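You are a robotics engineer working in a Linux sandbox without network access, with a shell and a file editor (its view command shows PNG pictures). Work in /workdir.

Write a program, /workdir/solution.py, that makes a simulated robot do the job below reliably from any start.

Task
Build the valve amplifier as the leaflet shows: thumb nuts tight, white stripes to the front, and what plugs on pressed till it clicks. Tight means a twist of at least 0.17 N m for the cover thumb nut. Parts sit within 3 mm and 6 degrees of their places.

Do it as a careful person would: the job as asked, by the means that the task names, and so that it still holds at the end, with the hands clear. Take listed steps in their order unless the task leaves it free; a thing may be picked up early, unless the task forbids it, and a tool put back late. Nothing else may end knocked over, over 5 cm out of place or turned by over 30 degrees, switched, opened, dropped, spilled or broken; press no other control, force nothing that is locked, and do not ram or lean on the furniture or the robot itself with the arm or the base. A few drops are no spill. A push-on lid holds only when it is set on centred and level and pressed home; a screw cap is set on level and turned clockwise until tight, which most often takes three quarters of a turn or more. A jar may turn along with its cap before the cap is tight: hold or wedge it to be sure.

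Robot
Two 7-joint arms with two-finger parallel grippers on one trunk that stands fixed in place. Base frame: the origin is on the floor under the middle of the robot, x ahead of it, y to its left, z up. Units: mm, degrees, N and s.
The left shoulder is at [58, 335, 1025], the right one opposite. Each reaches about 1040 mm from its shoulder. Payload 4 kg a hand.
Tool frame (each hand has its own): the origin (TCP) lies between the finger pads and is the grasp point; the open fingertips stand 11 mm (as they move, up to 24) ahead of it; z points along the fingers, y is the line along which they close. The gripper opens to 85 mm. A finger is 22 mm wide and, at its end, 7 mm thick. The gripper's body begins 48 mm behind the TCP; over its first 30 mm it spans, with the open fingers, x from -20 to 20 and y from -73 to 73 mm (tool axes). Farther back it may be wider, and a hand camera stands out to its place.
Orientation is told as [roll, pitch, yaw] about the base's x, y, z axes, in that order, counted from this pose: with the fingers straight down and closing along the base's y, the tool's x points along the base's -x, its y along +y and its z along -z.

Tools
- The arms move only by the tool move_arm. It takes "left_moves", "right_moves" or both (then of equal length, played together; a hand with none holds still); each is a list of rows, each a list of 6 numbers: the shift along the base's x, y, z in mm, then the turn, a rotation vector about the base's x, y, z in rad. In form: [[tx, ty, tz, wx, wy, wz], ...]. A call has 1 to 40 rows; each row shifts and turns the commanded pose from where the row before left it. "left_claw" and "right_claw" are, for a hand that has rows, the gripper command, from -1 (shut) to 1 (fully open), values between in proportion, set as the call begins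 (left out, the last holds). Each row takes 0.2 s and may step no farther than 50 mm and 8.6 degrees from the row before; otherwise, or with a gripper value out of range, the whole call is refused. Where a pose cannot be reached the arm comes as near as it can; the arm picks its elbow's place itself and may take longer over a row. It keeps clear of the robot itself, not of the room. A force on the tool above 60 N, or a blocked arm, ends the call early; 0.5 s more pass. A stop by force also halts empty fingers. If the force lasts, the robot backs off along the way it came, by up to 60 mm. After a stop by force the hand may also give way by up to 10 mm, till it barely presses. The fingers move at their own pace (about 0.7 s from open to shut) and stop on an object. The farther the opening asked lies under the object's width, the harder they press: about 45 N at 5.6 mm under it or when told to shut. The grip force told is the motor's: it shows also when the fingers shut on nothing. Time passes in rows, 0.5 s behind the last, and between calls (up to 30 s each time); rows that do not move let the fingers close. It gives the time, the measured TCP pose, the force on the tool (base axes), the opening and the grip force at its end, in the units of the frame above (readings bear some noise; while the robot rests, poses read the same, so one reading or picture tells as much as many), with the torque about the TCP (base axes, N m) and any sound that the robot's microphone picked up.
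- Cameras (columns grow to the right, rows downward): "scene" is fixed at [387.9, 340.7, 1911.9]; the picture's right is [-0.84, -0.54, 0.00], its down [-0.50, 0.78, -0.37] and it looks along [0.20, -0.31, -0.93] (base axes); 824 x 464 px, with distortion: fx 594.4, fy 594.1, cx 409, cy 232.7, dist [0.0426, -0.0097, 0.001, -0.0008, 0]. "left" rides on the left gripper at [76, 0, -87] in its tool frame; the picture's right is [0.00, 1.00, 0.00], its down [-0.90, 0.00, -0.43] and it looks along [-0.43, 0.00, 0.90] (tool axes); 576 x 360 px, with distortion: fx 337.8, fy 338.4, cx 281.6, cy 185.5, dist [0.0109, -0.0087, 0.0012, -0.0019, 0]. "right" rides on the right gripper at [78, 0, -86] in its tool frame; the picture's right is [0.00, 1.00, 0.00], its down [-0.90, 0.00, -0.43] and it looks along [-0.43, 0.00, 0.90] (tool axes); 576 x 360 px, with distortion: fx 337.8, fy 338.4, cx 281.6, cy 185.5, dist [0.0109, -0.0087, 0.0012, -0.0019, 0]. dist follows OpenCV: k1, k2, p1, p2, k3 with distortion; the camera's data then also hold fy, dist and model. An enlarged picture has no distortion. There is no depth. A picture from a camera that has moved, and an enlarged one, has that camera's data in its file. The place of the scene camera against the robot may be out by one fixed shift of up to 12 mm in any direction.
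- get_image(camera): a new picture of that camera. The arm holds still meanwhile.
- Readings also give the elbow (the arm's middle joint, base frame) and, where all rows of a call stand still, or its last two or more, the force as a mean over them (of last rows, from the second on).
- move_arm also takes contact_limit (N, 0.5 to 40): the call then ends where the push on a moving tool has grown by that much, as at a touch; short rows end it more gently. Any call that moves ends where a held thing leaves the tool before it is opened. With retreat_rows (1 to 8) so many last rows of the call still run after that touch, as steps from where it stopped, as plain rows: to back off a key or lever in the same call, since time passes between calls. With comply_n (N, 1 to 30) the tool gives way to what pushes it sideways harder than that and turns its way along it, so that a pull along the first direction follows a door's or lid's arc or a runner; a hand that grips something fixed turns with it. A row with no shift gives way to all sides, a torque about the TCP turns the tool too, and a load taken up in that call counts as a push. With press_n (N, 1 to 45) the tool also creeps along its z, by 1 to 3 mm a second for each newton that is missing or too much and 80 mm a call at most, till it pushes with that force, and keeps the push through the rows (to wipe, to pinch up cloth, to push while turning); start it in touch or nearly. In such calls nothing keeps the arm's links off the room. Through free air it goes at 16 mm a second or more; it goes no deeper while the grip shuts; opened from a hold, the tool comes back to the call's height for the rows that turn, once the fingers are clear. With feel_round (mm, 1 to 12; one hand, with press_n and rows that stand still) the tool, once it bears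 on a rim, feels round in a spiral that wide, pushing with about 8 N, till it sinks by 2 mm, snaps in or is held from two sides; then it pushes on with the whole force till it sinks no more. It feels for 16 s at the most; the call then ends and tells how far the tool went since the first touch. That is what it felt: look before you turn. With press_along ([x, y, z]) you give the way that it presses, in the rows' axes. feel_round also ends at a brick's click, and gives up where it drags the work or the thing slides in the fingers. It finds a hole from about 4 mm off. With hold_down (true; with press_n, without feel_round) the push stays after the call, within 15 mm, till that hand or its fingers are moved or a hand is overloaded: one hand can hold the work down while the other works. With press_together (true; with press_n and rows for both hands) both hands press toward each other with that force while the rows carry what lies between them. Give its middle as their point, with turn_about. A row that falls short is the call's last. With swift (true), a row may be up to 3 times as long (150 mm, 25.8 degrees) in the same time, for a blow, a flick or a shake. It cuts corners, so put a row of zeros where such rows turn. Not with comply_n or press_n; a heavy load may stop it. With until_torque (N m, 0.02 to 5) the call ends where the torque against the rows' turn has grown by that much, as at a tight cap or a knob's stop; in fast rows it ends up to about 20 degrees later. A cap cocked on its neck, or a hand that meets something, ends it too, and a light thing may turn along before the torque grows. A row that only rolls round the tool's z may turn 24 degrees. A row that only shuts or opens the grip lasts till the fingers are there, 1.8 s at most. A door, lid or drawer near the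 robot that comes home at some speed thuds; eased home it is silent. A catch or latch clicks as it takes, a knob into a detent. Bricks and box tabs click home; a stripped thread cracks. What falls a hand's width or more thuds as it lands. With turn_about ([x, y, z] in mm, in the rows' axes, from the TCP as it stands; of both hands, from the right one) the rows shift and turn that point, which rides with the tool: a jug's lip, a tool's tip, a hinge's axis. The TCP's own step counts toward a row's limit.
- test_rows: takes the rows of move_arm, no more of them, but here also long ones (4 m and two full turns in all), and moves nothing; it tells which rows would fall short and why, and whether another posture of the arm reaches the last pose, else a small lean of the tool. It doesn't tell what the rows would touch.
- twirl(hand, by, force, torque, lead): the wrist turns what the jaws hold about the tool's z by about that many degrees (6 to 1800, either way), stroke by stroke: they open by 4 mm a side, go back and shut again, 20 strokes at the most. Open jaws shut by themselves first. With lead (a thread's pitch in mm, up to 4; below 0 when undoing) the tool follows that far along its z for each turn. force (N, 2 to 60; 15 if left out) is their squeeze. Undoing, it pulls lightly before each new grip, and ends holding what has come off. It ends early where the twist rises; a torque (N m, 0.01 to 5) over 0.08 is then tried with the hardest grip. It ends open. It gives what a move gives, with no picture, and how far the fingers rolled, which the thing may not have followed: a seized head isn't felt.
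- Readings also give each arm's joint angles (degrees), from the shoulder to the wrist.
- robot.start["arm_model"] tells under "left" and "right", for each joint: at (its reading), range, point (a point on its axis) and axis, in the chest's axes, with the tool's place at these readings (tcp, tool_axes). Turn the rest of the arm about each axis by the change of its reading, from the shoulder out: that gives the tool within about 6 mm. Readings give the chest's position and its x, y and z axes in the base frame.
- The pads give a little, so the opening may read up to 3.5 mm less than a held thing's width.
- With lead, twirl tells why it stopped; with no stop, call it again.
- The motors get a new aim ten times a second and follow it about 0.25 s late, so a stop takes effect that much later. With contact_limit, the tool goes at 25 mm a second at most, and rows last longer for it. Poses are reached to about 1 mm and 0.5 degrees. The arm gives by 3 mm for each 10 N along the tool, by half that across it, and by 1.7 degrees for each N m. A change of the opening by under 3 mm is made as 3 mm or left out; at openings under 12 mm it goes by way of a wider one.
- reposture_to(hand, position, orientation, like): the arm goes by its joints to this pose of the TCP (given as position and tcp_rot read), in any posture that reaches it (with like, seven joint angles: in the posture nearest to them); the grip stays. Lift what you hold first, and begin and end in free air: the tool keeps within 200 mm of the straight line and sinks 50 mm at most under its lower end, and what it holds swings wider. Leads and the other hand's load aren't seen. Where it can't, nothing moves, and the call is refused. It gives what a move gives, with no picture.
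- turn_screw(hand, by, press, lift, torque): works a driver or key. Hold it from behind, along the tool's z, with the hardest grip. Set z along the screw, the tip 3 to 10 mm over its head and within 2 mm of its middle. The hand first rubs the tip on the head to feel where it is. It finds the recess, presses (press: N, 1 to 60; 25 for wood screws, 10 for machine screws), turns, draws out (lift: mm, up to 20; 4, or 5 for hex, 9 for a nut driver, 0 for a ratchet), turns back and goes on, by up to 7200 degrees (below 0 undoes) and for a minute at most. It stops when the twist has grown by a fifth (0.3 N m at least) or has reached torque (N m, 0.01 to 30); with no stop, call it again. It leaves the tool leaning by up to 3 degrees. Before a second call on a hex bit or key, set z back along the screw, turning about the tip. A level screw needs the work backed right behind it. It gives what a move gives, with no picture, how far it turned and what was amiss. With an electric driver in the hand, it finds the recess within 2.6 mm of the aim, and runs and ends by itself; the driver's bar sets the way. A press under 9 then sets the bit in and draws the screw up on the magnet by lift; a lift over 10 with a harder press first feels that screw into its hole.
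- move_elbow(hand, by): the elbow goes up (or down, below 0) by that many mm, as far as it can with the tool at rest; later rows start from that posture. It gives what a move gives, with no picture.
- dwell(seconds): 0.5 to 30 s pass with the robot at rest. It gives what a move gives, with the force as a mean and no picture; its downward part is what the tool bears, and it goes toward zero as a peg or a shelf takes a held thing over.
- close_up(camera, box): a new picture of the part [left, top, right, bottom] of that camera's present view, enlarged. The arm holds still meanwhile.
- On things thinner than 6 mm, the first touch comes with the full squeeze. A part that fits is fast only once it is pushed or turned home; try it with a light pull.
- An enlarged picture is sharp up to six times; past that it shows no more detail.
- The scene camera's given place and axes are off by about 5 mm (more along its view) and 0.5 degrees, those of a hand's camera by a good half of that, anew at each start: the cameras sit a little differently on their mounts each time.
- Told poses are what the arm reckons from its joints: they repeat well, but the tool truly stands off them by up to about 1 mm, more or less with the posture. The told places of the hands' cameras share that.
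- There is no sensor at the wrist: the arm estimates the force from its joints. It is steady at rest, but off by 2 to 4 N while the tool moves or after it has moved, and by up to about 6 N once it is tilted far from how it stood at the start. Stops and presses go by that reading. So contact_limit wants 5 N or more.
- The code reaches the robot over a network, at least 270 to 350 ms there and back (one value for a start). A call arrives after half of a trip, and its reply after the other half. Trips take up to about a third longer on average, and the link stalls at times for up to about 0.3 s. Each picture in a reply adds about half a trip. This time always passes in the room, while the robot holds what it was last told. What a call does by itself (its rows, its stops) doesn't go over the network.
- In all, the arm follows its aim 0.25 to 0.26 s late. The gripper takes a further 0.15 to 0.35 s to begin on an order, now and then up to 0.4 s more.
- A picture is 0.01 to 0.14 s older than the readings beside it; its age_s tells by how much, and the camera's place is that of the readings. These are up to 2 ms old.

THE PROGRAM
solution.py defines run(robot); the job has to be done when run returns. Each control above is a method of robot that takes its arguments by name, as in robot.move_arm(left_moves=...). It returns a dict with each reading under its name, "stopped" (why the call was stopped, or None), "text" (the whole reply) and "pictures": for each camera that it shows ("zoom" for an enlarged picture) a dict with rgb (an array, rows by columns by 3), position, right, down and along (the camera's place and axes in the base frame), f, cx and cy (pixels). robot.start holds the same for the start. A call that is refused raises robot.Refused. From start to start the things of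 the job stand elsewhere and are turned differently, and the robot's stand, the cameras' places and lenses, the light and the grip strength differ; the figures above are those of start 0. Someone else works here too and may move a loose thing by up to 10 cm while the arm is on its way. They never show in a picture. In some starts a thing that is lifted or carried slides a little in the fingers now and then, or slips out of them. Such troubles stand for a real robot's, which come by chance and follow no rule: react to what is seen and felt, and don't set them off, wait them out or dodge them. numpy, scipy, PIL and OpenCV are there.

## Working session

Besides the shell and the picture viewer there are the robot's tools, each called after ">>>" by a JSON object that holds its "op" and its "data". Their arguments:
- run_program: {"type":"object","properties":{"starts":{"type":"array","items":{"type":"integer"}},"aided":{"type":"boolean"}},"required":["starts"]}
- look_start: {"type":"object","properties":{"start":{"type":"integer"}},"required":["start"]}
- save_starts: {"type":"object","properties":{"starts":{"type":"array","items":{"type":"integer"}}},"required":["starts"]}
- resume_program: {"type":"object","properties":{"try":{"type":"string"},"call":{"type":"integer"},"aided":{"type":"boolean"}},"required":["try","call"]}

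Start 0 reads:
time: 0.0
left_position: [443.6, 607.7, 1037.6]
left_tcp_rot: [0.0, 0.0, 0.0]
left_force: [0.0, 0.0, 0.0]
left_wrist_torque: [0.0, 0.0, 0.0]
left_width: 85.2
left_grasp_force: 0.1
left_joint angles: [-21.1, 23.7, 23.2, 79.3, -9.3, 78.8, -135.7]
left_elbow: [218.1, 397.0, 1409.0]
right_position: [439.7, -319.3, 1106.4]
right_tcp_rot: [0.0, -0.1, 0.1]
right_force: [0.0, 0.0, 0.0]
right_wrist_torque: [0.0, 0.0, 0.0]
right_width: 85.2
right_grasp_force: 0.1
right_joint angles: [-50.8, 28.9, -85.1, 83.9, 28.9, 92.9, 148.1]
right_elbow: [176.0, -489.8, 1396.0]
chest position: [-0.1, 0.1, 1024.8]
chest axes: [[1.0, -0.0004, 0.0], [0.0004, 1.0, 0.0], [0.0, 0.0, 1.0]]
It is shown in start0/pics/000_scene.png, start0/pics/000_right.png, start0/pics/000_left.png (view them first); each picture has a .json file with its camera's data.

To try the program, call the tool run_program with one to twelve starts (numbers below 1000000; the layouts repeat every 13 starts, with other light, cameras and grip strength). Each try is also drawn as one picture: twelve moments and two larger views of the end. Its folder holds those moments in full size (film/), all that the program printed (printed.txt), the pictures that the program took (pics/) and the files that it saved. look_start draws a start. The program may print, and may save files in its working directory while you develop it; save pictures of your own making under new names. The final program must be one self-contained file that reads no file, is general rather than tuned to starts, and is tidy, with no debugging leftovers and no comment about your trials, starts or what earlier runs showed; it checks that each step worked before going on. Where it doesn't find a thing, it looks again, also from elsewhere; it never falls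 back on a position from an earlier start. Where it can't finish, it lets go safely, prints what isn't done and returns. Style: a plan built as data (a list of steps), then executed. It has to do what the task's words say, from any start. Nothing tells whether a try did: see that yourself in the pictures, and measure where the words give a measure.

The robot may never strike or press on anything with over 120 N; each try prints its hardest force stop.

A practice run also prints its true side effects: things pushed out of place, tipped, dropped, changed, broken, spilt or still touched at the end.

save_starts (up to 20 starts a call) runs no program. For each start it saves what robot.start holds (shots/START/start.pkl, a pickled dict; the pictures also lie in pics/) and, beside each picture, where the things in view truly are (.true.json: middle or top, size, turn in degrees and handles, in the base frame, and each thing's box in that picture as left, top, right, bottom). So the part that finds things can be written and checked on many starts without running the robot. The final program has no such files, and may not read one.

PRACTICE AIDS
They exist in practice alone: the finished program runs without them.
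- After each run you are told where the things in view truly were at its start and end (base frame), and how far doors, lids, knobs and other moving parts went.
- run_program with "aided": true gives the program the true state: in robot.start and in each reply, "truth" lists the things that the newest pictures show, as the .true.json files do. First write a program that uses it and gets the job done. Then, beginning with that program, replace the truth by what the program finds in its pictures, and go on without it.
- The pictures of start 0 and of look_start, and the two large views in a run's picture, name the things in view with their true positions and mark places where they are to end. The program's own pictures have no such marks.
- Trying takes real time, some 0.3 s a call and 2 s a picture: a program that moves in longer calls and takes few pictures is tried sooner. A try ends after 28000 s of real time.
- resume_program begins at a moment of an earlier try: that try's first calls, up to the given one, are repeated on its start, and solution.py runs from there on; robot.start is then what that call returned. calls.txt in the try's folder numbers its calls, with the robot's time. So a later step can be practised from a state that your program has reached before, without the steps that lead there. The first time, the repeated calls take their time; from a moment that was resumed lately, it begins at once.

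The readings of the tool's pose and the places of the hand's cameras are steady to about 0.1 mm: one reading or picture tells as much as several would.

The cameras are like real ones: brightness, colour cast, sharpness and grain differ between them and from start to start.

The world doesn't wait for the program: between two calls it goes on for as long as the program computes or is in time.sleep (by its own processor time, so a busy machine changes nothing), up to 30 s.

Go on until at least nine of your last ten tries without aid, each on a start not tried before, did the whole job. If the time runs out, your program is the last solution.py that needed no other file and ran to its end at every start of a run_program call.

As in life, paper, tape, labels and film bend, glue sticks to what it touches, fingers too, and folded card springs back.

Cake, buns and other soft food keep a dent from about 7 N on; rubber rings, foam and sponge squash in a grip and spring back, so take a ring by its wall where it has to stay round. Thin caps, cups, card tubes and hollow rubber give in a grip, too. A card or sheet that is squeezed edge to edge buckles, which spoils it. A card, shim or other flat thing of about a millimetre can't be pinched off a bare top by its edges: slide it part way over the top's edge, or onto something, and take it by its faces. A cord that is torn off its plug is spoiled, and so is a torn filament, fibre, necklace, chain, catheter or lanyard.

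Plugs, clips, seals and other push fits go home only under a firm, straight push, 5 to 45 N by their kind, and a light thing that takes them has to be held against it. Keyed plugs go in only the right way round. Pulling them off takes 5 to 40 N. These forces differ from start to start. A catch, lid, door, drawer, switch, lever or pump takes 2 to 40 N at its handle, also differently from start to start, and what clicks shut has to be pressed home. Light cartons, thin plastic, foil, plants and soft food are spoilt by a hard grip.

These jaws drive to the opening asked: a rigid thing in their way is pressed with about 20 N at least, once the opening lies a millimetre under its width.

```bash
cd /workdir; ls -laR . | head -50; for f in start0/pics/*.json; do echo $f; cat $f; echo; done; nproc; free -g; python3 -V
```

```text
.:
total 16
drwxr-xr-x  4 agent agent 4096 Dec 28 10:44 .
drwxr-xr-x 22 root  root  4096 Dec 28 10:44 ..
drwxr-xr-x  2 agent agent 4096 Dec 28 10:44 pics
drwxr-xr-x  3 agent agent 4096 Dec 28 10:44 start0

./pics:
total 8
drwxr-xr-x 2 agent agent 4096 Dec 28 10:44 .
drwxr-xr-x 4 agent agent 4096 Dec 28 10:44 ..

./start0:
total 12
drwxr-xr-x 3 agent agent 4096 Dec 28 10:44 .
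drwxr-xr-x 4 agent agent 4096 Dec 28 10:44 ..
drwxr-xr-x 2 agent agent 4096 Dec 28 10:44 pics

./start0/pics:
total 1116
drwxr-xr-x 2 agent agent   4096 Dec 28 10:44 .
drwxr-xr-x 3 agent agent   4096 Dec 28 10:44 ..
-rw-r--r-- 1 agent agent    274 Jan  1  1970 000_left.json
-rw-r--r-- 1 agent agent 287681 Jan  1  1970 000_left.png
-rw-r--r-- 1 agent agent    274 Jan  1  1970 000_right.json
-rw-r--r-- 1 agent agent 252445 Jan  1  1970 000_right.png
-rw-r--r-- 1 agent agent    275 Jan  1  1970 000_scene.json
-rw-r--r-- 1 agent agent 576852 Jan  1  1970 000_scene.png
start0/pics/000_left.json
{"position": [367.7, 607.0, 1124.6], "right": [0.0011, 1.0, -0.0019], "down": [0.9022, -0.0002, 0.4314], "along": [0.4314, -0.0022, -0.9022], "f": 337.8, "cx": 281.6, "cy": 185.5, "fy": 338.4, "dist": [0.0109, -0.0087, 0.0012, -0.0019, 0], "model": "radial", "age_s": 0.038}
start0/pics/000_right.json
{"position": [361.2, -319.5, 1192.6], "right": [-0.0013, 1.0, -0.003], "down": [0.9014, 0.0025, 0.4329], "along": [0.4329, -0.0022, -0.9014], "f": 337.8, "cx": 281.6, "cy": 185.5, "fy": 338.4, "dist": [0.0109, -0.0087, 0.0012, -0.0019, 0], "model": "radial", "age_s": 0.018}
start0/pics/000_scene.json
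{"position": [387.9, 340.7, 1911.9], "right": [-0.8414, -0.5404, 0.0], "down": [-0.5021, 0.7818, -0.3698], "along": [0.1998, -0.3112, -0.9291], "f": 594.4, "cx": 409.0, "cy": 232.7, "fy": 594.1, "dist": [0.0426, -0.0097, 0.001, -0.0008, 0], "model": "radial", "age_s": 0.117}
2
               total        used        free      shared  buff/cache   available
Mem:               3           0           3           0           0           3
Swap:              0           0           0
Python 3.13.15
```

View /workdir/start0/pics/000_scene.png

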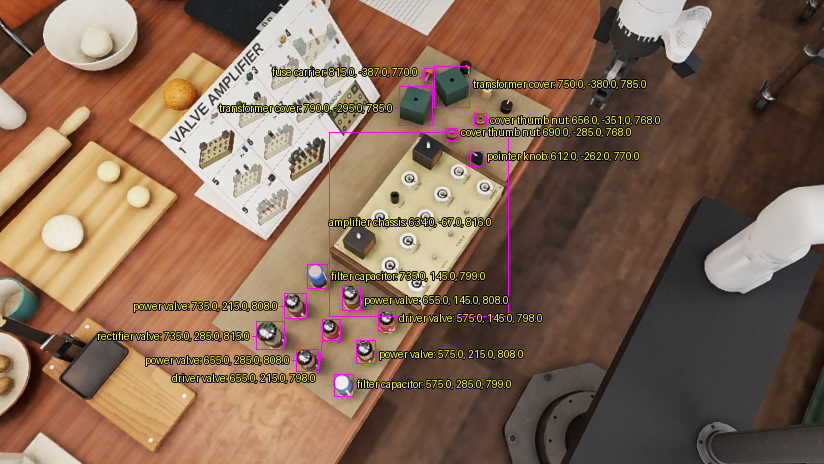

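View /workdir/start0/pics/000_right.png

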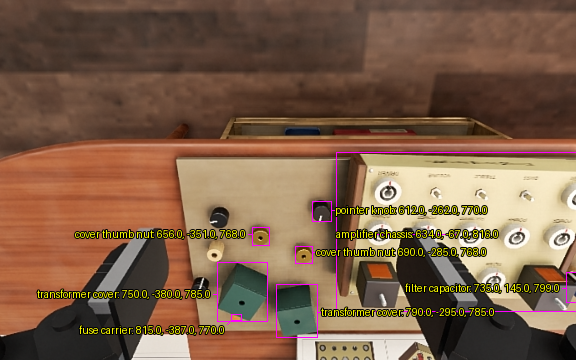

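View /workdir/start0/pics/000_left.png

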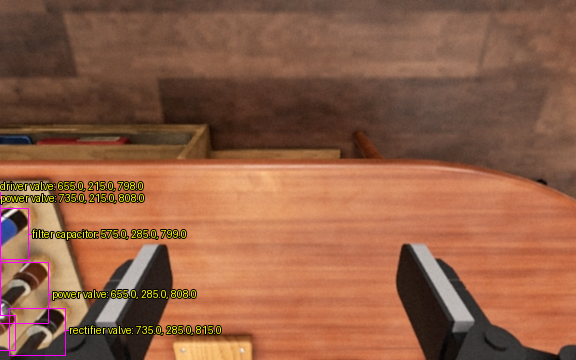

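>>> {"op": "save_starts", "data": {"starts": [0,1,2,3,4,5,6,7,8,9,10,11,12]}}

```text
shots/0: start.pkl, pics/000_scene.true.json, pics/000_right.true.json, pics/000_left.true.json
shots/1: start.pkl, pics/000_scene.true.json, pics/000_right.true.json, pics/000_left.true.json
shots/2: start.pkl, pics/000_scene.true.json, pics/000_right.true.json, pics/000_left.true.json
shots/3: start.pkl, pics/000_scene.true.json, pics/000_right.true.json, pics/000_left.true.json
shots/4: start.pkl, pics/000_scene.true.json, pics/000_right.true.json, pics/000_left.true.json
shots/5: start.pkl, pics/000_scene.true.json, pics/000_right.true.json, pics/000_left.true.json
shots/6: start.pkl, pics/000_scene.true.json, pics/000_right.true.json, pics/000_left.true.json
shots/7: start.pkl, pics/000_scene.true.json, pics/000_right.true.json, pics/000_left.true.json
shots/8: start.pkl, pics/000_scene.true.json, pics/000_right.true.json, pics/000_left.true.json
shots/9: start.pkl, pics/000_scene.true.json, pics/000_right.true.json, pics/000_left.true.json
shots/10: start.pkl, pics/000_scene.true.json, pics/000_right.true.json, pics/000_left.true.json
shots/11: start.pkl, pics/000_scene.true.json, pics/000_right.true.json, pics/000_left.true.json
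shots/12: start.pkl, pics/000_scene.true.json, pics/000_right.true.json, pics/000_left.true.json
```

```bash
cd /workdir; ls -R shots/0; cat shots/0/pics/000_scene.true.json; echo; python3 -c "
import pickle
d=pickle.load(open('shots/0/start.pkl','rb'))
for k,v in d.items():
    if k=='pictures':
        for c,p in v.items(): print(c,{a:(b if a!='rgb' else b.shape) for a,b in p.items()})
    else: print(k,':',v)
"
```

```text
shots/0:
pics
start.pkl

shots/0/pics:
000_left.json
000_left.png
000_left.true.json
000_right.json
000_right.png
000_right.true.json
000_scene.json
000_scene.png
000_scene.true.json
{"time_s": 0.0, "things": [{"name": "amplifier chassis", "centre": [634.0, -67.0, 816.0], "size": [324.0, 214.0, 111.0], "yaw": -92.0, "tilt": 0, "foot_top_z": [761.0, 872.0], "box": [329, 132, 508, 316]}, {"name": "transformer cover", "centre": [790.0, -295.0, 785.0], "size": [56.0, 56.0, 49.0], "yaw": -78.0, "tilt": 0, "foot_top_z": [761.0, 810.0], "box": [399, 86, 432, 125]}, {"name": "transformer cover", "centre": [750.0, -380.0, 785.0], "size": [56.0, 56.0, 49.0], "yaw": -120.0, "tilt": 0, "foot_top_z": [761.0, 810.0], "box": [434, 66, 469, 107]}, {"name": "rectifier valve", "centre": [735.0, 285.0, 815.0], "size": [36.0, 36.0, 103.0], "yaw": -65.0, "tilt": 0, "foot_top_z": [764.0, 867.0], "box": [256, 321, 284, 349]}, {"name": "power valve", "centre": [575.0, 215.0, 808.0], "size": [31.0, 31.0, 89.0], "yaw": -120.0, "tilt": 0, "foot_top_z": [764.0, 853.0], "box": [356, 340, 375, 363]}, {"name": "power valve", "centre": [655.0, 285.0, 808.0], "size": [31.0, 31.0, 89.0], "yaw": -80.0, "tilt": 0, "foot_top_z": [764.0, 853.0], "box": [296, 349, 318, 371]}, {"name": "power valve", "centre": [655.0, 145.0, 808.0], "size": [31.0, 31.0, 89.0], "yaw": -50.0, "tilt": 0, "foot_top_z":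 [764.0, 853.0], "box": [342, 285, 360, 310]}, {"name": "power valve", "centre": [735.0, 215.0, 808.0], "size": [31.0, 31.0, 89.0], "yaw": -105.0, "tilt": 0, "foot_top_z": [764.0, 853.0], "box": [284, 293, 306, 318]}, {"name": "driver valve", "centre": [575.0, 145.0, 798.0], "size": [31.0, 31.0, 69.0], "yaw": -125.0, "tilt": 0, "foot_top_z": [764.0, 833.0], "box": [378, 311, 395, 331]}, {"name": "driver valve", "centre": [655.0, 215.0, 798.0], "size": [31.0, 31.0, 69.0], "yaw": -70.0, "tilt": 0, "foot_top_z": [764.0, 833.0], "box": [322, 319, 340, 340]}, {"name": "filter capacitor", "centre": [735.0, 145.0, 799.0], "size": [31.0, 31.0, 71.0], "yaw": -60.0, "tilt": 0, "foot_top_z": [764.0, 835.0], "box": [307, 264, 327, 288]}, {"name": "filter capacitor", "centre": [575.0, 285.0, 799.0], "size": [31.0, 31.0, 71.0], "yaw": -115.0, "tilt": 0, "foot_top_z": [764.0, 835.0], "box": [334, 374, 353, 396]}, {"name": "cover thumb nut", "centre": [690.0, -285.0, 768.0], "size": [24.0, 24.0, 14.0], "yaw": -90.0, "tilt": 0, "foot_top_z": [761.0, 775.0], "box": [445, 128, 457, 140]}, {"name": "cover thumb nut", "centre": [656.0, -351.0, 768.0], "size": [24.0, 24.0, 14.0], "yaw": 156.0, "tilt": 0, "foot_top_z": [761.0, 775.0], "box": [474, 113, 486, 125]}, {"name": "fuse carrier", "centre": [815.0, -387.0, 770.0], "size": [18.0, 18.0, 34.0], "yaw": 106.0, "tilt": 90, "foot_top_z": [761.0, 779.0], "box": [424, 68, 434, 81]}, {"name": "pointer knob", "centre": [612.0, -262.0, 770.0], "size": [26.0, 26.0, 19.0], "yaw": 79.0, "tilt": 0, "foot_top_z": [761.0, 780.0], "box": [470, 151, 483, 166]}]}
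stopped : None
text : time: 0.0
left_position: [443.6, 607.7, 1037.6]
left_tcp_rot: [0.0, 0.0, 0.0]
left_force: [0.0, 0.0, 0.0]
left_wrist_torque: [0.0, 0.0, 0.0]
left_width: 85.2
left_grasp_force: 0.1
left_joint angles: [-21.1, 23.7, 23.2, 79.3, -9.3, 78.8, -135.7]
left_elbow: [218.1, 397.0, 1409.0]
right_position: [439.7, -319.3, 1106.4]
right_tcp_rot: [0.0, -0.1, 0.1]
right_force: [0.0, 0.0, 0.0]
right_wrist_torque: [0.0, 0.0, 0.0]
right_width: 85.2
right_grasp_force: 0.1
right_joint angles: [-50.8, 28.9, -85.1, 83.9, 28.9, 92.9, 148.1]
right_elbow: [176.0, -489.8, 1396.0]
chest position: [-0.1, 0.1, 1024.8]
chest axes: [[1.0, -0.0004, 0.0], [0.0004, 1.0, 0.0], [0.0, 0.0, 1.0]]
time : 0.0
left_position : [443.6, 607.7, 1037.6]
left_tcp_rot : [0.0, 0.0, 0.0]
left_force : [0.0, 0.0, 0.0]
left_wrist_torque : [0.0, 0.0, 0.0]
left_width : 85.2
left_grasp_force : 0.1
left_joint angles : [-21.1, 23.7, 23.2, 79.3, -9.3, 78.8, -135.7]
left_elbow : [218.1, 397.0, 1409.0]
right_position : [439.7, -319.3, 1106.4]
right_tcp_rot : [0.0, -0.1, 0.1]
right_force : [0.0, 0.0, 0.0]
right_wrist_torque : [0.0, 0.0, 0.0]
right_width : 85.2
right_grasp_force : 0.1
right_joint angles : [-50.8, 28.9, -85.1, 83.9, 28.9, 92.9, 148.1]
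right_elbow : [176.0, -489.8, 1396.0]
chest position : [-0.1, 0.1, 1024.8]
chest axes : [[1.0, -0.0004, 0.0], [0.0004, 1.0, 0.0], [0.0, 0.0, 1.0]]
scene {'position': array([ 387.9,  340.7, 1911.9]), 'right': array([-0.8414, -0.5404,  0.    ]), 'down': array([-0.5021,  0.7818, -0.3698]), 'along': array([ 0.1998, -0.3112, -0.9291]), 'f': 594.4, 'cx': 409.0, 'cy': 232.7, 'fy': 594.1, 'dist': array([ 0.0426, -0.0097,  0.001 , -0.0008,  0.    ]), 'model': 'radial', 'age_s': 0.117, 'rgb': (464, 824, 3)}
right {'position': array([ 361.2, -319.5, 1192.6]), 'right': array([-0.0013,  1.    , -0.003 ]), 'down': array([0.9014, 0.0025, 0.4329]), 'along': array([ 0.4329, -0.0022, -0.9014]), 'f': 337.8, 'cx': 281.6, 'cy': 185.5, 'fy': 338.4, 'dist': array([ 0.0109, -0.0087,  0.0012, -0.0019,  0.    ]), 'model': 'radial', 'age_s': 0.018, 'rgb': (360, 576, 3)}
left {'position': array([ 367.7,  607. , 1124.6]), 'right': array([ 0.0011,  1.    , -0.0019]), 'down': array([ 9.022e-01, -2.000e-04,  4.314e-01]), 'along': array([ 0.4314, -0.0022, -0.9022]), 'f': 337.8, 'cx': 281.6, 'cy': 185.5, 'fy': 338.4, 'dist': array([ 0.0109, -0.0087,  0.0012, -0.0019,  0.    ]), 'model': 'radial', 'age_s': 0.038, 'rgb': (360, 576, 3)}
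arm_model : {'left': {'at': [-21.08, 23.74, 23.19, 79.32, -9.32, 78.81, -135.66], 'range': [[-175.0, 175.0], [-126.0, 126.0], [-175.0, 175.0], [2.0, 145.0], [-175.0, 175.0], [-117.0, 117.0], [-175.0, 175.0]], 'point': [[60.0, 330.0, -128.4], [58.1, 335.0, 0.0], [134.8, 371.4, 192.6], [218.1, 397.2, 384.2], [368.6, 535.5, 342.7], [443.1, 607.9, 322.2], [443.3, 607.8, 154.7]], 'axis': [[0.0, 0.0, -1.0], [-0.3597, 0.9331, 0.0], [0.3756, 0.1448, 0.9154], [-0.667, 0.728, 0.1585], [0.7019, 0.6853, -0.194], [-0.6987, 0.7155, -0.0004], [0.0003, -0.0002, -1.0]], 'slides': [False, False, False, False, False, False, False], 'tcp': [443.3, 607.7, 12.7], 'tool_axes': [[-1.0, 0.0004, -0.0003], [0.0004, 1.0, -0.0002], [0.0003, -0.0002, -1.0]]}, 'right': {'at': [-50.75, 28.86, -85.08, 83.86, 28.87, 92.94, 148.14], 'range': [[-175.0, 175.0], [-126.0, 126.0], [-175.0, 175.0], [2.0, 145.0], [-175.0, 175.0], [-117.0, 117.0], [-175.0, 175.0]], 'point': [[60.0, -330.0, -128.4], [55.8, -333.4, 0.0], [115.1, -416.1, 184.3], [176.3, -490.0, 371.6], [349.7, -375.2, 385.6], [439.4, -319.0, 391.1], [439.6, -318.9, 223.7]], 'axis': [[0.0, 0.0, 1.0], [0.7744, 0.6327, 0.0], [-0.3054, 0.3738, -0.8758], [-0.4856, 0.73, 0.4809], [-0.8471, -0.5289, -0.0525], [-0.5296, 0.8483, -0.0016], [-0.0018, 0.0007, 1.0]], 'slides': [False, False, False, False, False, False, False], 'tcp': [439.8, -319.0, 81.6], 'tool_axes': [[-1.0, -0.002, -0.0018], [-0.002, 1.0, -0.0007], [0.0018, -0.0007, -1.0]]}}
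```

```bash
cd /workdir; python3 -c "
import json,pickle
for s in range(13):
    d=pickle.load(open(f'shots/{s}/start.pkl','rb'))
    p=d['pictures']['scene']
    print('== start',s,'scene',p['position'],p['along'],p['f'],p['rgb'].shape,'L',d['left_position'],d['left_tcp_rot'],'R',d['right_position'],d['right_tcp_rot'], d['chest position'])
    for c in ['left','right']:
        q=d['pictures'][c]; print('   ',c,q['f'],q['rgb'].shape,q['position']-d[c+'_position'],q['along'])
    seen={}
    for c in ['scene','left','right']:
        for t in json.load(open(f'shots/{s}/pics/000_{c}.true.json'))['things']:
            seen[(t['name'],tuple(t['centre']))]=t
    for k,t in sorted(seen.items()): print('     ',t['name'],t['centre'],t['size'],t['yaw'],t['tilt'],t['foot_top_z'])
"
```

```text
== start 0 scene [ 387.9  340.7 1911.9] [ 0.1998 -0.3112 -0.9291] 594.4 (464, 824, 3) L [443.6, 607.7, 1037.6] [0.0, 0.0, 0.0] R [439.7, -319.3, 1106.4] [0.0, -0.1, 0.1] [-0.1, 0.1, 1024.8]
    left 337.8 (360, 576, 3) [-75.9  -0.7  87. ] [ 0.4314 -0.0022 -0.9022]
    right 337.8 (360, 576, 3) [-78.5  -0.2  86.2] [ 0.4329 -0.0022 -0.9014]
      amplifier chassis [634.0, -67.0, 816.0] [324.0, 214.0, 111.0] -92.0 0 [761.0, 872.0]
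      cover thumb nut [656.0, -351.0, 768.0] [24.0, 24.0, 14.0] 156.0 0 [761.0, 775.0]
      cover thumb nut [690.0, -285.0, 768.0] [24.0, 24.0, 14.0] -90.0 0 [761.0, 775.0]
      driver valve [575.0, 145.0, 798.0] [31.0, 31.0, 69.0] -125.0 0 [764.0, 833.0]
      driver valve [655.0, 215.0, 798.0] [31.0, 31.0, 69.0] -70.0 0 [764.0, 833.0]
      filter capacitor [575.0, 285.0, 799.0] [31.0, 31.0, 71.0] -115.0 0 [764.0, 835.0]
      filter capacitor [735.0, 145.0, 799.0] [31.0, 31.0, 71.0] -60.0 0 [764.0, 835.0]
      fuse carrier [815.0, -387.0, 770.0] [18.0, 18.0, 34.0] 106.0 90 [761.0, 779.0]
      pointer knob [612.0, -262.0, 770.0] [26.0, 26.0, 19.0] 79.0 0 [761.0, 780.0]
      power valve [575.0, 215.0, 808.0] [31.0, 31.0, 89.0] -120.0 0 [764.0, 853.0]
      power valve [655.0, 145.0, 808.0] [31.0, 31.0, 89.0] -50.0 0 [764.0, 853.0]
      power valve [655.0, 285.0, 808.0] [31.0, 31.0, 89.0] -80.0 0 [764.0, 853.0]
      power valve [735.0, 215.0, 808.0] [31.0, 31.0, 89.0] -105.0 0 [764.0, 853.0]
      rectifier valve [735.0, 285.0, 815.0] [36.0, 36.0, 103.0] -65.0 0 [764.0, 867.0]
      transformer cover [750.0, -380.0, 785.0] [56.0, 56.0, 49.0] -120.0 0 [761.0, 810.0]
      transformer cover [790.0, -295.0, 785.0] [56.0, 56.0, 49.0] -78.0 0 [761.0, 810.0]
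== start 1 scene [ 421.2 -189.3 1870.1] [ 0.1944  0.1821 -0.9639] 607.6 (464, 824, 3) L [439.8, 134.5, 1061.4] [0.0, 0.0, -0.1] R [423.2, -180.5, 1131.6] [0.0, 0.0, -0.1] [-0.1, -0.0, 1024.8]
    left 337.8 (360, 576, 3) [-76.8  -0.7  86.9] [ 4.319e-01 -6.000e-04 -9.020e-01]
    right 337.8 (360, 576, 3) [-76.8   0.4  87. ] [ 4.315e-01 -6.000e-04 -9.021e-01]
      amplifier chassis [700.0, -20.0, 816.0] [324.0, 214.0, 111.0] -90.0 0 [761.0, 872.0]
      cover thumb nut [690.0, -303.0, 768.0] [24.0, 24.0, 14.0] -90.0 0 [761.0, 775.0]
      cover thumb nut [690.0, -235.0, 768.0] [24.0, 24.0, 14.0] -90.0 0 [761.0, 775.0]
      driver valve [575.0, 195.0, 798.0] [31.0, 31.0, 69.0] -125.0 0 [764.0, 833.0]
      driver valve [655.0, 265.0, 798.0] [31.0, 31.0, 69.0] -70.0 0 [764.0, 833.0]
      filter capacitor [575.0, 335.0, 799.0] [31.0, 31.0, 71.0] -115.0 0 [764.0, 835.0]
      filter capacitor [735.0, 195.0, 799.0] [31.0, 31.0, 71.0] -60.0 0 [764.0, 835.0]
      fuse carrier [813.0, -491.0, 759.0] [18.0, 18.0, 34.0] 154.0 90 [748.0, 770.0]
      pointer knob [539.0, -320.0, 770.0] [26.0, 26.0, 19.0] -92.0 0 [761.0, 780.0]
      power valve [575.0, 265.0, 808.0] [31.0, 31.0, 89.0] -120.0 0 [764.0, 853.0]
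      power valve [655.0, 195.0, 808.0] [31.0, 31.0, 89.0] -50.0 0 [764.0, 853.0]
      power valve [655.0, 335.0, 808.0] [31.0, 31.0, 89.0] -80.0 0 [764.0, 853.0]
      power valve [735.0, 265.0, 808.0] [31.0, 31.0, 89.0] -105.0 0 [764.0, 853.0]
      rectifier valve [735.0, 335.0, 815.0] [36.0, 36.0, 103.0] -65.0 0 [764.0, 867.0]
      transformer cover [745.0, -277.0, 785.0] [56.0, 56.0, 49.0] -58.0 0 [761.0, 810.0]
      transformer cover [784.0, -387.0, 785.0] [56.0, 56.0, 49.0] -73.0 0 [761.0, 810.0]
== start 2 scene [ 447.7  126.3 1804.1] [ 0.1633 -0.1059 -0.9809] 470.6 (464, 824, 3) L [523.1, 144.7, 1030.7] [0.0, -0.1, -0.1] R [498.8, -215.8, 1025.0] [-0.1, -0.1, 0.1] [-0.0, -0.0, 1024.8]
    left 337.8 (360, 576, 3) [-76.3   0.9  86.6] [ 0.4322 -0.0016 -0.9018]
    right 337.8 (360, 576, 3) [-76.    0.   86.8] [ 4.309e-01 -7.000e-04 -9.024e-01]
      amplifier chassis [700.0, -20.0, 816.0] [324.0, 214.0, 111.0] -90.0 0 [761.0, 872.0]
      cover thumb nut [679.0, -234.0, 768.0] [24.0, 24.0, 14.0] 125.0 0 [761.0, 775.0]
      cover thumb nut [686.0, -314.0, 768.0] [24.0, 24.0, 14.0] 44.0 0 [761.0, 775.0]
      driver valve [575.0, 195.0, 798.0] [31.0, 31.0, 69.0] -125.0 0 [764.0, 833.0]
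      driver valve [655.0, 265.0, 798.0] [31.0, 31.0, 69.0] -70.0 0 [764.0, 833.0]
      filter capacitor [575.0, 335.0, 799.0] [31.0, 31.0, 71.0] -115.0 0 [764.0, 835.0]
      filter capacitor [712.0, 219.0, 776.0] [31.0, 31.0, 71.0] -68.0 91 [760.0, 793.0]
      fuse carrier [630.0, -393.0, 770.0] [18.0, 18.0, 34.0] 43.0 90 [761.0, 779.0]
      pointer knob [543.0, -116.0, 770.0] [26.0, 26.0, 19.0] 124.0 0 [761.0, 780.0]
      power valve [575.0, 265.0, 808.0] [31.0, 31.0, 89.0] -120.0 0 [764.0, 853.0]
      power valve [655.0, 195.0, 808.0] [31.0, 31.0, 89.0] -50.0 0 [764.0, 853.0]
      power valve [655.0, 335.0, 808.0] [31.0, 31.0, 89.0] -80.0 0 [764.0, 853.0]
      power valve [735.0, 265.0, 808.0] [31.0, 31.0, 89.0] -105.0 0 [764.0, 853.0]
      rectifier valve [735.0, 335.0, 815.0] [36.0, 36.0, 103.0] -65.0 0 [764.0, 867.0]
      transformer cover [610.0, -269.0, 785.0] [56.0, 56.0, 49.0] 116.0 0 [761.0, 810.0]
      transformer cover [790.0, -340.0, 785.0] [56.0, 56.0, 49.0] -98.0 0 [761.0, 810.0]
== start 3 scene [ 411.8 -112.4 1820.6] [ 0.1727  0.1799 -0.9684] 543.9 (464, 824, 3) L [428.7, 166.2, 1113.8] [0.0, 0.0, -0.1] R [496.4, -220.0, 1043.8] [0.1, 0.0, 0.0] [-0.1, -0.2, 1025.1]
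    left 337.8 (360, 576, 3) [-77.2   0.5  86.9] [ 4.294e-01  5.000e-04 -9.031e-01]
    right 337.8 (360, 576, 3) [-75.9   0.1  87. ] [ 0.4289  0.0024 -0.9033]
      amplifier chassis [700.0, 30.0, 816.0] [324.0, 214.0, 111.0] -90.0 0 [761.0, 872.0]
      cover thumb nut [658.0, -190.0, 768.0] [24.0, 24.0, 14.0] -139.0 0 [761.0, 775.0]
      cover thumb nut [690.0, -253.0, 768.0] [24.0, 24.0, 14.0] -90.0 0 [761.0, 775.0]
      driver valve [575.0, 245.0, 798.0] [31.0, 31.0, 69.0] -125.0 0 [764.0, 833.0]
      driver valve [655.0, 315.0, 798.0] [31.0, 31.0, 69.0] -70.0 0 [764.0, 833.0]
      filter capacitor [554.0, 174.0, 776.0] [31.0, 31.0, 71.0] -118.0 91 [757.0, 795.0]
      filter capacitor [735.0, 245.0, 799.0] [31.0, 31.0, 71.0] -60.0 0 [764.0, 835.0]
      fuse carrier [825.0, -292.0, 770.0] [18.0, 18.0, 34.0] -19.0 90 [758.0, 782.0]
      pointer knob [595.0, -184.0, 770.0] [26.0, 26.0, 19.0] 179.0 0 [761.0, 780.0]
      power valve [575.0, 315.0, 808.0] [31.0, 31.0, 89.0] -120.0 0 [764.0, 853.0]
      power valve [655.0, 245.0, 808.0] [31.0, 31.0, 89.0] -50.0 0 [764.0, 853.0]
      power valve [655.0, 385.0, 808.0] [31.0, 31.0, 89.0] -80.0 0 [764.0, 853.0]
      power valve [735.0, 315.0, 808.0] [31.0, 31.0, 89.0] -105.0 0 [764.0, 853.0]
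      rectifier valve [735.0, 385.0, 815.0] [36.0, 36.0, 103.0] -65.0 0 [764.0, 867.0]
      transformer cover [686.0, -393.0, 780.0] [56.0, 56.0, 49.0] -7.0 13 [750.0, 811.0]
      transformer cover [771.0, -215.0, 785.0] [56.0, 56.0, 49.0] -134.0 0 [761.0, 810.0]
== start 4 scene [ 374.8 -261.5 1807.4] [ 0.2109  0.2375 -0.9482] 526.5 (464, 824, 3) L [420.9, 186.4, 1106.9] [-0.1, -0.1, 0.0] R [465.7, -280.2, 1036.0] [0.0, 0.0, -0.1] [0.1, 0.1, 1024.8]
    left 337.8 (360, 576, 3) [-76.5  -0.6  86.9] [ 4.311e-01 -9.000e-04 -9.023e-01]
    right 337.8 (360, 576, 3) [-76.8   0.   87. ] [ 4.300e-01 -1.000e-04 -9.029e-01]
      amplifier chassis [700.0, -20.0, 816.0] [324.0, 214.0, 111.0] -90.0 0 [761.0, 872.0]
      cover thumb nut [690.0, -303.0, 768.0] [24.0, 24.0, 14.0] -90.0 0 [761.0, 775.0]
      cover thumb nut [690.0, -235.0, 768.0] [24.0, 24.0, 14.0] -90.0 0 [761.0, 775.0]
      driver valve [575.0, 195.0, 798.0] [31.0, 31.0, 69.0] -125.0 0 [764.0, 833.0]
      driver valve [655.0, 265.0, 798.0] [31.0, 31.0, 69.0] -70.0 0 [764.0, 833.0]
      filter capacitor [575.0, 335.0, 799.0] [31.0, 31.0, 71.0] -115.0 0 [764.0, 835.0]
      filter capacitor [735.0, 195.0, 799.0] [31.0, 31.0, 71.0] -60.0 0 [764.0, 835.0]
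      fuse carrier [784.0, -332.0, 770.0] [18.0, 18.0, 34.0] -14.0 90 [761.0, 779.0]
      pointer knob [725.0, -210.0, 770.0] [26.0, 26.0, 19.0] 8.0 0 [761.0, 780.0]
      power valve [575.0, 265.0, 808.0] [31.0, 31.0, 89.0] -120.0 0 [764.0, 853.0]
      power valve [655.0, 195.0, 808.0] [31.0, 31.0, 89.0] -50.0 0 [764.0, 853.0]
      power valve [655.0, 335.0, 808.0] [31.0, 31.0, 89.0] -80.0 0 [764.0, 853.0]
      power valve [735.0, 265.0, 808.0] [31.0, 31.0, 89.0] -105.0 0 [764.0, 853.0]
      rectifier valve [735.0, 335.0, 815.0] [36.0, 36.0, 103.0] -65.0 0 [764.0, 867.0]
      transformer cover [802.0, -250.0, 785.0] [56.0, 56.0, 49.0] -70.0 0 [761.0, 810.0]
      transformer cover [810.0, -445.0, 780.0] [56.0, 56.0, 49.0] 10.0 13 [750.0, 810.0]
== start 5 scene [ 455.7 -201.4 1804.7] [ 0.1086  0.2098 -0.9717] 480.5 (464, 824, 3) L [510.4, 186.9, 1034.8] [0.0, 0.0, 0.0] R [394.0, -237.1, 1128.0] [0.1, -0.1, 0.0] [0.1, -0.1, 1024.7]
    left 337.8 (360, 576, 3) [-76.7   0.3  86.8] [ 0.4304  0.     -0.9026]
    right 337.8 (360, 576, 3) [-76.5   0.   87.1] [ 0.432   0.0011 -0.9019]
      amplifier chassis [700.0, -20.0, 816.0] [324.0, 214.0, 111.0] -90.0 0 [761.0, 872.0]
      cover thumb nut [689.0, -305.0, 768.0] [24.0, 24.0, 14.0] -116.0 0 [761.0, 775.0]
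      cover thumb nut [690.0, -235.0, 768.0] [24.0, 24.0, 14.0] -90.0 0 [761.0, 775.0]
      driver valve [575.0, 195.0, 798.0] [31.0, 31.0, 69.0] -125.0 0 [764.0, 833.0]
      driver valve [655.0, 265.0, 798.0] [31.0, 31.0, 69.0] -70.0 0 [764.0, 833.0]
      filter capacitor [587.0, 304.0, 776.0] [31.0, 31.0, 71.0] -62.0 91 [759.0, 794.0]
      filter capacitor [735.0, 195.0, 799.0] [31.0, 31.0, 71.0] -60.0 0 [764.0, 835.0]
      fuse carrier [631.0, -404.0, 770.0] [18.0, 18.0, 34.0] 78.0 90 [761.0, 779.0]
      pointer knob [540.0, -235.0, 770.0] [26.0, 26.0, 19.0] -95.0 0 [761.0, 780.0]
      power valve [575.0, 265.0, 808.0] [31.0, 31.0, 89.0] -120.0 0 [764.0, 853.0]
      power valve [655.0, 195.0, 808.0] [31.0, 31.0, 89.0] -50.0 0 [764.0, 853.0]
      power valve [655.0, 335.0, 808.0] [31.0, 31.0, 89.0] -80.0 0 [764.0, 853.0]
      power valve [735.0, 265.0, 808.0] [31.0, 31.0, 89.0] -105.0 0 [764.0, 853.0]
      rectifier valve [735.0, 335.0, 815.0] [36.0, 36.0, 103.0] -65.0 0 [764.0, 867.0]
      transformer cover [755.0, -411.0, 785.0] [56.0, 56.0, 49.0] -103.0 0 [761.0, 810.0]
      transformer cover [790.0, -245.0, 785.0] [56.0, 56.0, 49.0] -78.0 0 [761.0, 810.0]
== start 6 scene [ 288.3  321.2 1913.3] [ 0.2781 -0.2443 -0.929 ] 578.8 (464, 824, 3) L [416.9, 642.4, 1046.8] [0.0, 0.0, 0.0] R [482.1, -251.5, 1080.4] [0.0, -0.1, -0.1] [-0.0, -0.0, 1024.8]
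    left 337.8 (360, 576, 3) [-77.3  -0.2  87.2] [ 4.305e-01  4.000e-04 -9.025e-01]
    right 337.8 (360, 576, 3) [-76.4   0.4  87.1] [ 0.4317  0.0011 -0.902 ]
      amplifier chassis [700.0, -20.0, 816.0] [324.0, 214.0, 111.0] -90.0 0 [761.0, 872.0]
      cover thumb nut [690.0, -303.0, 768.0] [24.0, 24.0, 14.0] -90.0 0 [761.0, 775.0]
      cover thumb nut [690.0, -235.0, 768.0] [24.0, 24.0, 14.0] -90.0 0 [761.0, 775.0]
      driver valve [575.0, 195.0, 798.0] [31.0, 31.0, 69.0] -125.0 0 [764.0, 833.0]
      driver valve [655.0, 265.0, 798.0] [31.0, 31.0, 69.0] -70.0 0 [764.0, 833.0]
      filter capacitor [621.0, 334.0, 776.0] [31.0, 31.0, 71.0] -16.0 91 [754.0, 799.0]
      filter capacitor [711.0, 168.0, 776.0] [31.0, 31.0, 71.0] -129.0 91 [757.0, 795.0]
      fuse carrier [576.0, -301.0, 770.0] [18.0, 18.0, 34.0] -26.0 90 [759.0, 781.0]
      pointer knob [538.0, -64.0, 770.0] [26.0, 26.0, 19.0] -87.0 0 [761.0, 780.0]
      power valve [575.0, 265.0, 808.0] [31.0, 31.0, 89.0] -120.0 0 [764.0, 853.0]
      power valve [655.0, 195.0, 808.0] [31.0, 31.0, 89.0] -50.0 0 [764.0, 853.0]
      power valve [655.0, 335.0, 808.0] [31.0, 31.0, 89.0] -80.0 0 [764.0, 853.0]
      power valve [759.0, 289.0, 776.0] [31.0, 31.0, 89.0] 99.0 91 [759.0, 793.0]
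      rectifier valve [735.0, 335.0, 815.0] [36.0, 36.0, 103.0] -65.0 0 [764.0, 867.0]
      transformer cover [790.0, -245.0, 785.0] [56.0, 56.0, 49.0] -78.0 0 [761.0, 810.0]
      transformer cover [810.0, -431.0, 783.0] [56.0, 56.0, 49.0] 141.0 13 [750.0, 815.0]
== start 7 scene [ 430.2   38.7 1896.1] [ 0.1608 -0.0135 -0.9869] 570.1 (464, 824, 3) L [428.1, 167.9, 1115.8] [0.0, 0.0, -0.1] R [417.9, -191.9, 1131.0] [0.0, 0.0, 0.0] [-0.1, -0.1, 1024.9]
    left 337.8 (360, 576, 3) [-76.7  -0.2  86.8] [ 4.293e-01 -7.000e-04 -9.032e-01]
    right 337.8 (360, 576, 3) [-76.4   0.4  86.8] [ 0.43    0.0011 -0.9029]
      amplifier chassis [700.0, -20.0, 816.0] [324.0, 214.0, 111.0] -90.0 0 [761.0, 872.0]
      cover thumb nut [651.0, -288.0, 768.0] [24.0, 24.0, 14.0] -91.0 0 [761.0, 775.0]
      cover thumb nut [690.0, -235.0, 768.0] [24.0, 24.0, 14.0] -90.0 0 [761.0, 775.0]
      driver valve [575.0, 195.0, 798.0] [31.0, 31.0, 69.0] -125.0 0 [764.0, 833.0]
      driver valve [655.0, 265.0, 798.0] [31.0, 31.0, 69.0] -70.0 0 [764.0, 833.0]
      filter capacitor [547.0, 140.0, 776.0] [31.0, 31.0, 71.0] 164.0 91 [756.0, 797.0]
      filter capacitor [603.0, 472.0, 765.0] [31.0, 31.0, 71.0] -88.0 91 [749.0, 782.0]
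      fuse carrier [753.0, -339.0, 770.0] [18.0, 18.0, 34.0] 105.0 90 [761.0, 779.0]
      pointer knob [731.0, -241.0, 770.0] [26.0, 26.0, 19.0] 79.0 0 [761.0, 780.0]
      power valve [575.0, 265.0, 808.0] [31.0, 31.0, 89.0] -120.0 0 [764.0, 853.0]
      power valve [655.0, 195.0, 808.0] [31.0, 31.0, 89.0] -50.0 0 [764.0, 853.0]
      power valve [655.0, 335.0, 808.0] [31.0, 31.0, 89.0] -80.0 0 [764.0, 853.0]
      power valve [735.0, 265.0, 808.0] [31.0, 31.0, 89.0] -105.0 0 [764.0, 853.0]
      rectifier valve [735.0, 335.0, 815.0] [36.0, 36.0, 103.0] -65.0 0 [764.0, 867.0]
      transformer cover [647.0, -414.0, 785.0] [56.0, 56.0, 49.0] 167.0 0 [761.0, 810.0]
      transformer cover [781.0, -432.0, 782.0] [56.0, 56.0, 49.0] 63.0 13 [750.0, 815.0]
== start 8 scene [ 397.5  195.4 1800.1] [ 0.2555 -0.1421 -0.9563] 562.2 (464, 824, 3) L [413.1, 202.5, 1096.3] [0.0, -0.1, -0.1] R [499.1, -215.7, 1030.9] [0.0, -0.1, -0.1] [-0.1, -0.1, 1024.8]
    left 337.8 (360, 576, 3) [-76.   -0.1  86.5] [ 0.4313 -0.001  -0.9022]
    right 337.8 (360, 576, 3) [-76.4   0.2  87. ] [ 0.4308 -0.0011 -0.9024]
      amplifier chassis [629.0, 27.0, 816.0] [324.0, 214.0, 111.0] 84.0 0 [761.0, 872.0]
      cover thumb nut [690.0, -253.0, 768.0] [24.0, 24.0, 14.0] -90.0 0 [761.0, 775.0]
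      cover thumb nut [690.0, -185.0, 768.0] [24.0, 24.0, 14.0] -90.0 0 [761.0, 775.0]
      driver valve [575.0, 245.0, 798.0] [31.0, 31.0, 69.0] -125.0 0 [764.0, 833.0]
      driver valve [655.0, 315.0, 798.0] [31.0, 31.0, 69.0] -70.0 0 [764.0, 833.0]
      filter capacitor [545.0, 411.0, 776.0] [31.0, 31.0, 71.0] 110.0 91 [757.0, 796.0]
      filter capacitor [735.0, 245.0, 799.0] [31.0, 31.0, 71.0] -60.0 0 [764.0, 835.0]
      fuse carrier [626.0, -258.0, 770.0] [18.0, 18.0, 34.0] 137.0 90 [759.0, 781.0]
      pointer knob [545.0, -226.0, 770.0] [26.0, 26.0, 19.0] 73.0 0 [761.0, 780.0]
      power valve [575.0, 315.0, 808.0] [31.0, 31.0, 89.0] -120.0 0 [764.0, 853.0]
      power valve [655.0, 245.0, 808.0] [31.0, 31.0, 89.0] -50.0 0 [764.0, 853.0]
      power valve [655.0, 385.0, 808.0] [31.0, 31.0, 89.0] -80.0 0 [764.0, 853.0]
      power valve [735.0, 315.0, 808.0] [31.0, 31.0, 89.0] -105.0 0 [764.0, 853.0]
      rectifier valve [735.0, 385.0, 815.0] [36.0, 36.0, 103.0] -65.0 0 [764.0, 867.0]
      transformer cover [738.0, -207.0, 785.0] [56.0, 56.0, 49.0] -129.0 0 [761.0, 810.0]
      transformer cover [825.0, -306.0, 785.0] [56.0, 56.0, 49.0] 146.0 0 [761.0, 810.0]
== start 9 scene [ 349.4  -77.5 1891.1] [ 0.2916  0.0976 -0.9515] 614.5 (464, 824, 3) L [492.6, 230.8, 1048.8] [0.0, -0.1, 0.1] R [432.0, -157.0, 1057.2] [0.0, 0.0, 0.0] [-0.1, 0.1, 1024.9]
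    left 337.8 (360, 576, 3) [-77.1   0.5  86.8] [ 4.303e-01 -1.000e-04 -9.027e-01]
    right 337.8 (360, 576, 3) [-75.8   0.   87.2] [ 0.4291 -0.     -0.9032]
      amplifier chassis [700.0, -20.0, 816.0] [324.0, 214.0, 111.0] -90.0 0 [761.0, 872.0]
      cover thumb nut [690.0, -303.0, 768.0] [24.0, 24.0, 14.0] -90.0 0 [761.0, 775.0]
      cover thumb nut [690.0, -235.0, 768.0] [24.0, 24.0, 14.0] -90.0 0 [761.0, 775.0]
      driver valve [575.0, 195.0, 798.0] [31.0, 31.0, 69.0] -125.0 0 [764.0, 833.0]
      driver valve [655.0, 265.0, 798.0] [31.0, 31.0, 69.0] -70.0 0 [764.0, 833.0]
      filter capacitor [537.0, 529.0, 765.0] [31.0, 31.0, 71.0] -76.0 92 [746.0, 785.0]
      filter capacitor [692.0, 180.0, 776.0] [31.0, 31.0, 71.0] 140.0 91 [760.0, 793.0]
      fuse carrier [616.0, -429.0, 759.0] [18.0, 18.0, 34.0] -168.0 90 [750.0, 768.0]
      pointer knob [545.0, -33.0, 770.0] [26.0, 26.0, 19.0] -148.0 0 [761.0, 780.0]
      power valve [575.0, 265.0, 808.0] [31.0, 31.0, 89.0] -120.0 0 [764.0, 853.0]
      power valve [655.0, 195.0, 808.0] [31.0, 31.0, 89.0] -50.0 0 [764.0, 853.0]
      power valve [655.0, 335.0, 808.0] [31.0, 31.0, 89.0] -80.0 0 [764.0, 853.0]
      power valve [735.0, 265.0, 808.0] [31.0, 31.0, 89.0] -105.0 0 [764.0, 853.0]
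      rectifier valve [735.0, 335.0, 815.0] [36.0, 36.0, 103.0] -65.0 0 [764.0, 867.0]
      transformer cover [737.0, -248.0, 785.0] [56.0, 56.0, 49.0] -125.0 0 [761.0, 810.0]
      transformer cover [745.0, -438.0, 781.0] [56.0, 56.0, 49.0] 73.0 12 [750.0, 812.0]
== start 10 scene [ 371.6 -299.3 1753.9] [ 0.2077  0.3211 -0.924 ] 530.1 (464, 824, 3) L [443.7, 119.6, 1131.3] [-0.1, -0.2, -0.1] R [423.2, -179.5, 1092.1] [-0.1, -0.1, 0.1] [-0.1, -0.1, 1024.6]
    left 337.8 (360, 576, 3) [-76.3   0.6  86.7] [ 4.330e-01 -1.000e-04 -9.014e-01]
    right 337.8 (360, 576, 3) [-76.4  -0.2  86.9] [ 0.4321  0.0015 -0.9018]
      amplifier chassis [675.0, -48.0, 816.0] [324.0, 214.0, 111.0] -178.0 0 [761.0, 872.0]
      cover thumb nut [690.0, -303.0, 768.0] [24.0, 24.0, 14.0] -90.0 0 [761.0, 775.0]
      cover thumb nut [690.0, -235.0, 768.0] [24.0, 24.0, 14.0] -90.0 0 [761.0, 775.0]
      driver valve [575.0, 195.0, 798.0] [31.0, 31.0, 69.0] -125.0 0 [764.0, 833.0]
      driver valve [655.0, 265.0, 798.0] [31.0, 31.0, 69.0] -70.0 0 [764.0, 833.0]
      filter capacitor [669.0, 136.0, 776.0] [31.0, 31.0, 71.0] -58.0 91 [760.0, 793.0]
      filter capacitor [722.0, 108.0, 776.0] [31.0, 31.0, 71.0] 79.0 91 [760.0, 793.0]
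      fuse carrier [654.0, -378.0, 770.0] [18.0, 18.0, 34.0] -130.0 90 [759.0, 781.0]
      pointer knob [551.0, -232.0, 770.0] [26.0, 26.0, 19.0] -150.0 0 [761.0, 780.0]
      power valve [575.0, 265.0, 808.0] [31.0, 31.0, 89.0] -120.0 0 [764.0, 853.0]
      power valve [655.0, 195.0, 808.0] [31.0, 31.0, 89.0] -50.0 0 [764.0, 853.0]
      power valve [655.0, 335.0, 808.0] [31.0, 31.0, 89.0] -80.0 0 [764.0, 853.0]
      power valve [735.0, 265.0, 808.0] [31.0, 31.0, 89.0] -105.0 0 [764.0, 853.0]
      rectifier valve [735.0, 335.0, 815.0] [36.0, 36.0, 103.0] -65.0 0 [764.0, 867.0]
      transformer cover [765.0, -393.0, 785.0] [56.0, 56.0, 49.0] -105.0 0 [761.0, 810.0]
      transformer cover [821.0, -284.0, 785.0] [56.0, 56.0, 49.0] -116.0 0 [761.0, 810.0]
== start 11 scene [ 302.   -75.  2136.8] [ 0.2643  0.0421 -0.9635] 614.5 (464, 824, 3) L [418.0, 191.1, 1110.9] [-0.1, 0.0, 0.0] R [400.6, -226.1, 1108.3] [-0.1, -0.2, 0.1] [-0.2, 0.1, 1024.9]
    left 337.8 (360, 576, 3) [-77.8   0.3  86.4] [ 4.295e-01 -3.000e-04 -9.031e-01]
    right 337.8 (360, 576, 3) [-76.4   0.1  86.8] [ 4.329e-01  8.000e-04 -9.014e-01]
      amplifier chassis [700.0, -20.0, 816.0] [324.0, 214.0, 111.0] -90.0 0 [761.0, 872.0]
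      cover thumb nut [690.0, -303.0, 768.0] [24.0, 24.0, 14.0] -90.0 0 [761.0, 775.0]
      cover thumb nut [690.0, -235.0, 768.0] [24.0, 24.0, 14.0] -90.0 0 [761.0, 775.0]
      driver valve [575.0, 195.0, 798.0] [31.0, 31.0, 69.0] -125.0 0 [764.0, 833.0]
      driver valve [655.0, 265.0, 798.0] [31.0, 31.0, 69.0] -70.0 0 [764.0, 833.0]
      filter capacitor [560.0, 90.0, 776.0] [31.0, 31.0, 71.0] -18.0 91 [756.0, 797.0]
      filter capacitor [575.0, 335.0, 799.0] [31.0, 31.0, 71.0] -115.0 0 [764.0, 835.0]
      fuse carrier [605.0, -417.0, 764.0] [18.0, 18.0, 34.0] -82.0 111 [749.0, 779.0]
      pointer knob [614.0, -215.0, 770.0] [26.0, 26.0, 19.0] 147.0 0 [761.0, 780.0]
      power valve [575.0, 265.0, 808.0] [31.0, 31.0, 89.0] -120.0 0 [764.0, 853.0]
      power valve [655.0, 195.0, 808.0] [31.0, 31.0, 89.0] -50.0 0 [764.0, 853.0]
      power valve [655.0, 335.0, 808.0] [31.0, 31.0, 89.0] -80.0 0 [764.0, 853.0]
      power valve [735.0, 265.0, 808.0] [31.0, 31.0, 89.0] -105.0 0 [764.0, 853.0]
      rectifier valve [735.0, 335.0, 815.0] [36.0, 36.0, 103.0] -65.0 0 [764.0, 867.0]
      transformer cover [711.0, -406.0, 785.0] [56.0, 56.0, 49.0] 154.0 0 [761.0, 810.0]
      transformer cover [790.0, -245.0, 785.0] [56.0, 56.0, 49.0] -78.0 0 [761.0, 810.0]
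== start 12 scene [ 329.2  121.5 1949.2] [ 0.2432 -0.0377 -0.9693] 614.5 (464, 824, 3) L [297.2, 582.7, 1081.4] [0.0, 0.0, -0.1] R [424.6, -174.2, 1101.1] [0.0, 0.0, -0.1] [0.1, 0.1, 1024.7]
    left 337.8 (360, 576, 3) [-76.6  -0.3  87. ] [ 0.4311 -0.0018 -0.9023]
    right 337.8 (360, 576, 3) [-76.7   0.6  87.2] [ 0.4311 -0.0027 -0.9023]
      amplifier chassis [700.0, 30.0, 816.0] [324.0, 214.0, 111.0] -90.0 0 [761.0, 872.0]
      cover thumb nut [690.0, -253.0, 768.0] [24.0, 24.0, 14.0] -90.0 0 [761.0, 775.0]
      cover thumb nut [690.0, -185.0, 768.0] [24.0, 24.0, 14.0] -90.0 0 [761.0, 775.0]
      driver valve [575.0, 245.0, 798.0] [31.0, 31.0, 69.0] -125.0 0 [764.0, 833.0]
      driver valve [655.0, 315.0, 798.0] [31.0, 31.0, 69.0] -70.0 0 [764.0, 833.0]
      filter capacitor [522.0, 505.0, 765.0] [31.0, 31.0, 71.0] 128.0 93 [745.0, 786.0]
      filter capacitor [735.0, 245.0, 799.0] [31.0, 31.0, 71.0] -60.0 0 [764.0, 835.0]
      fuse carrier [698.0, -365.0, 770.0] [18.0, 18.0, 34.0] 159.0 90 [759.0, 781.0]
      pointer knob [546.0, -259.0, 770.0] [26.0, 26.0, 19.0] 168.0 0 [761.0, 780.0]
      power valve [575.0, 315.0, 808.0] [31.0, 31.0, 89.0] -120.0 0 [764.0, 853.0]
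      power valve [655.0, 245.0, 808.0] [31.0, 31.0, 89.0] -50.0 0 [764.0, 853.0]
      power valve [655.0, 385.0, 808.0] [31.0, 31.0, 89.0] -80.0 0 [764.0, 853.0]
      power valve [706.0, 296.0, 776.0] [31.0, 31.0, 89.0] -6.0 91 [759.0, 794.0]
      rectifier valve [735.0, 385.0, 815.0] [36.0, 36.0, 103.0] -65.0 0 [764.0, 867.0]
      transformer cover [748.0, -231.0, 785.0] [56.0, 56.0, 49.0] -10.0 0 [761.0, 810.0]
      transformer cover [825.0, -382.0, 782.0] [56.0, 56.0, 49.0] -152.0 13 [750.0, 815.0]
```

```bash
cd /workdir; mkdir -p view; python3 -c "
import pickle,numpy as np
from PIL import Image
ims=[pickle.load(open(f'shots/{s}/start.pkl','rb'))['pictures']['scene']['rgb'] for s in range(13)]
print([i.shape for i in ims])
for k in range(0,13,4):
    W=Image.new('RGB',(1648,928))
    for j,i in enumerate(ims[k:k+4]): W.paste(Image.fromarray(i),((j%2)*824,(j//2)*464))
    W.save(f'view/scenes{k}.png')
"
```

```text
[(464, 824, 3), (464, 824, 3), (464, 824, 3), (464, 824, 3), (464, 824, 3), (464, 824, 3), (464, 824, 3), (464, 824, 3), (464, 824, 3), (464, 824, 3), (464, 824, 3), (464, 824, 3), (464, 824, 3)]
```

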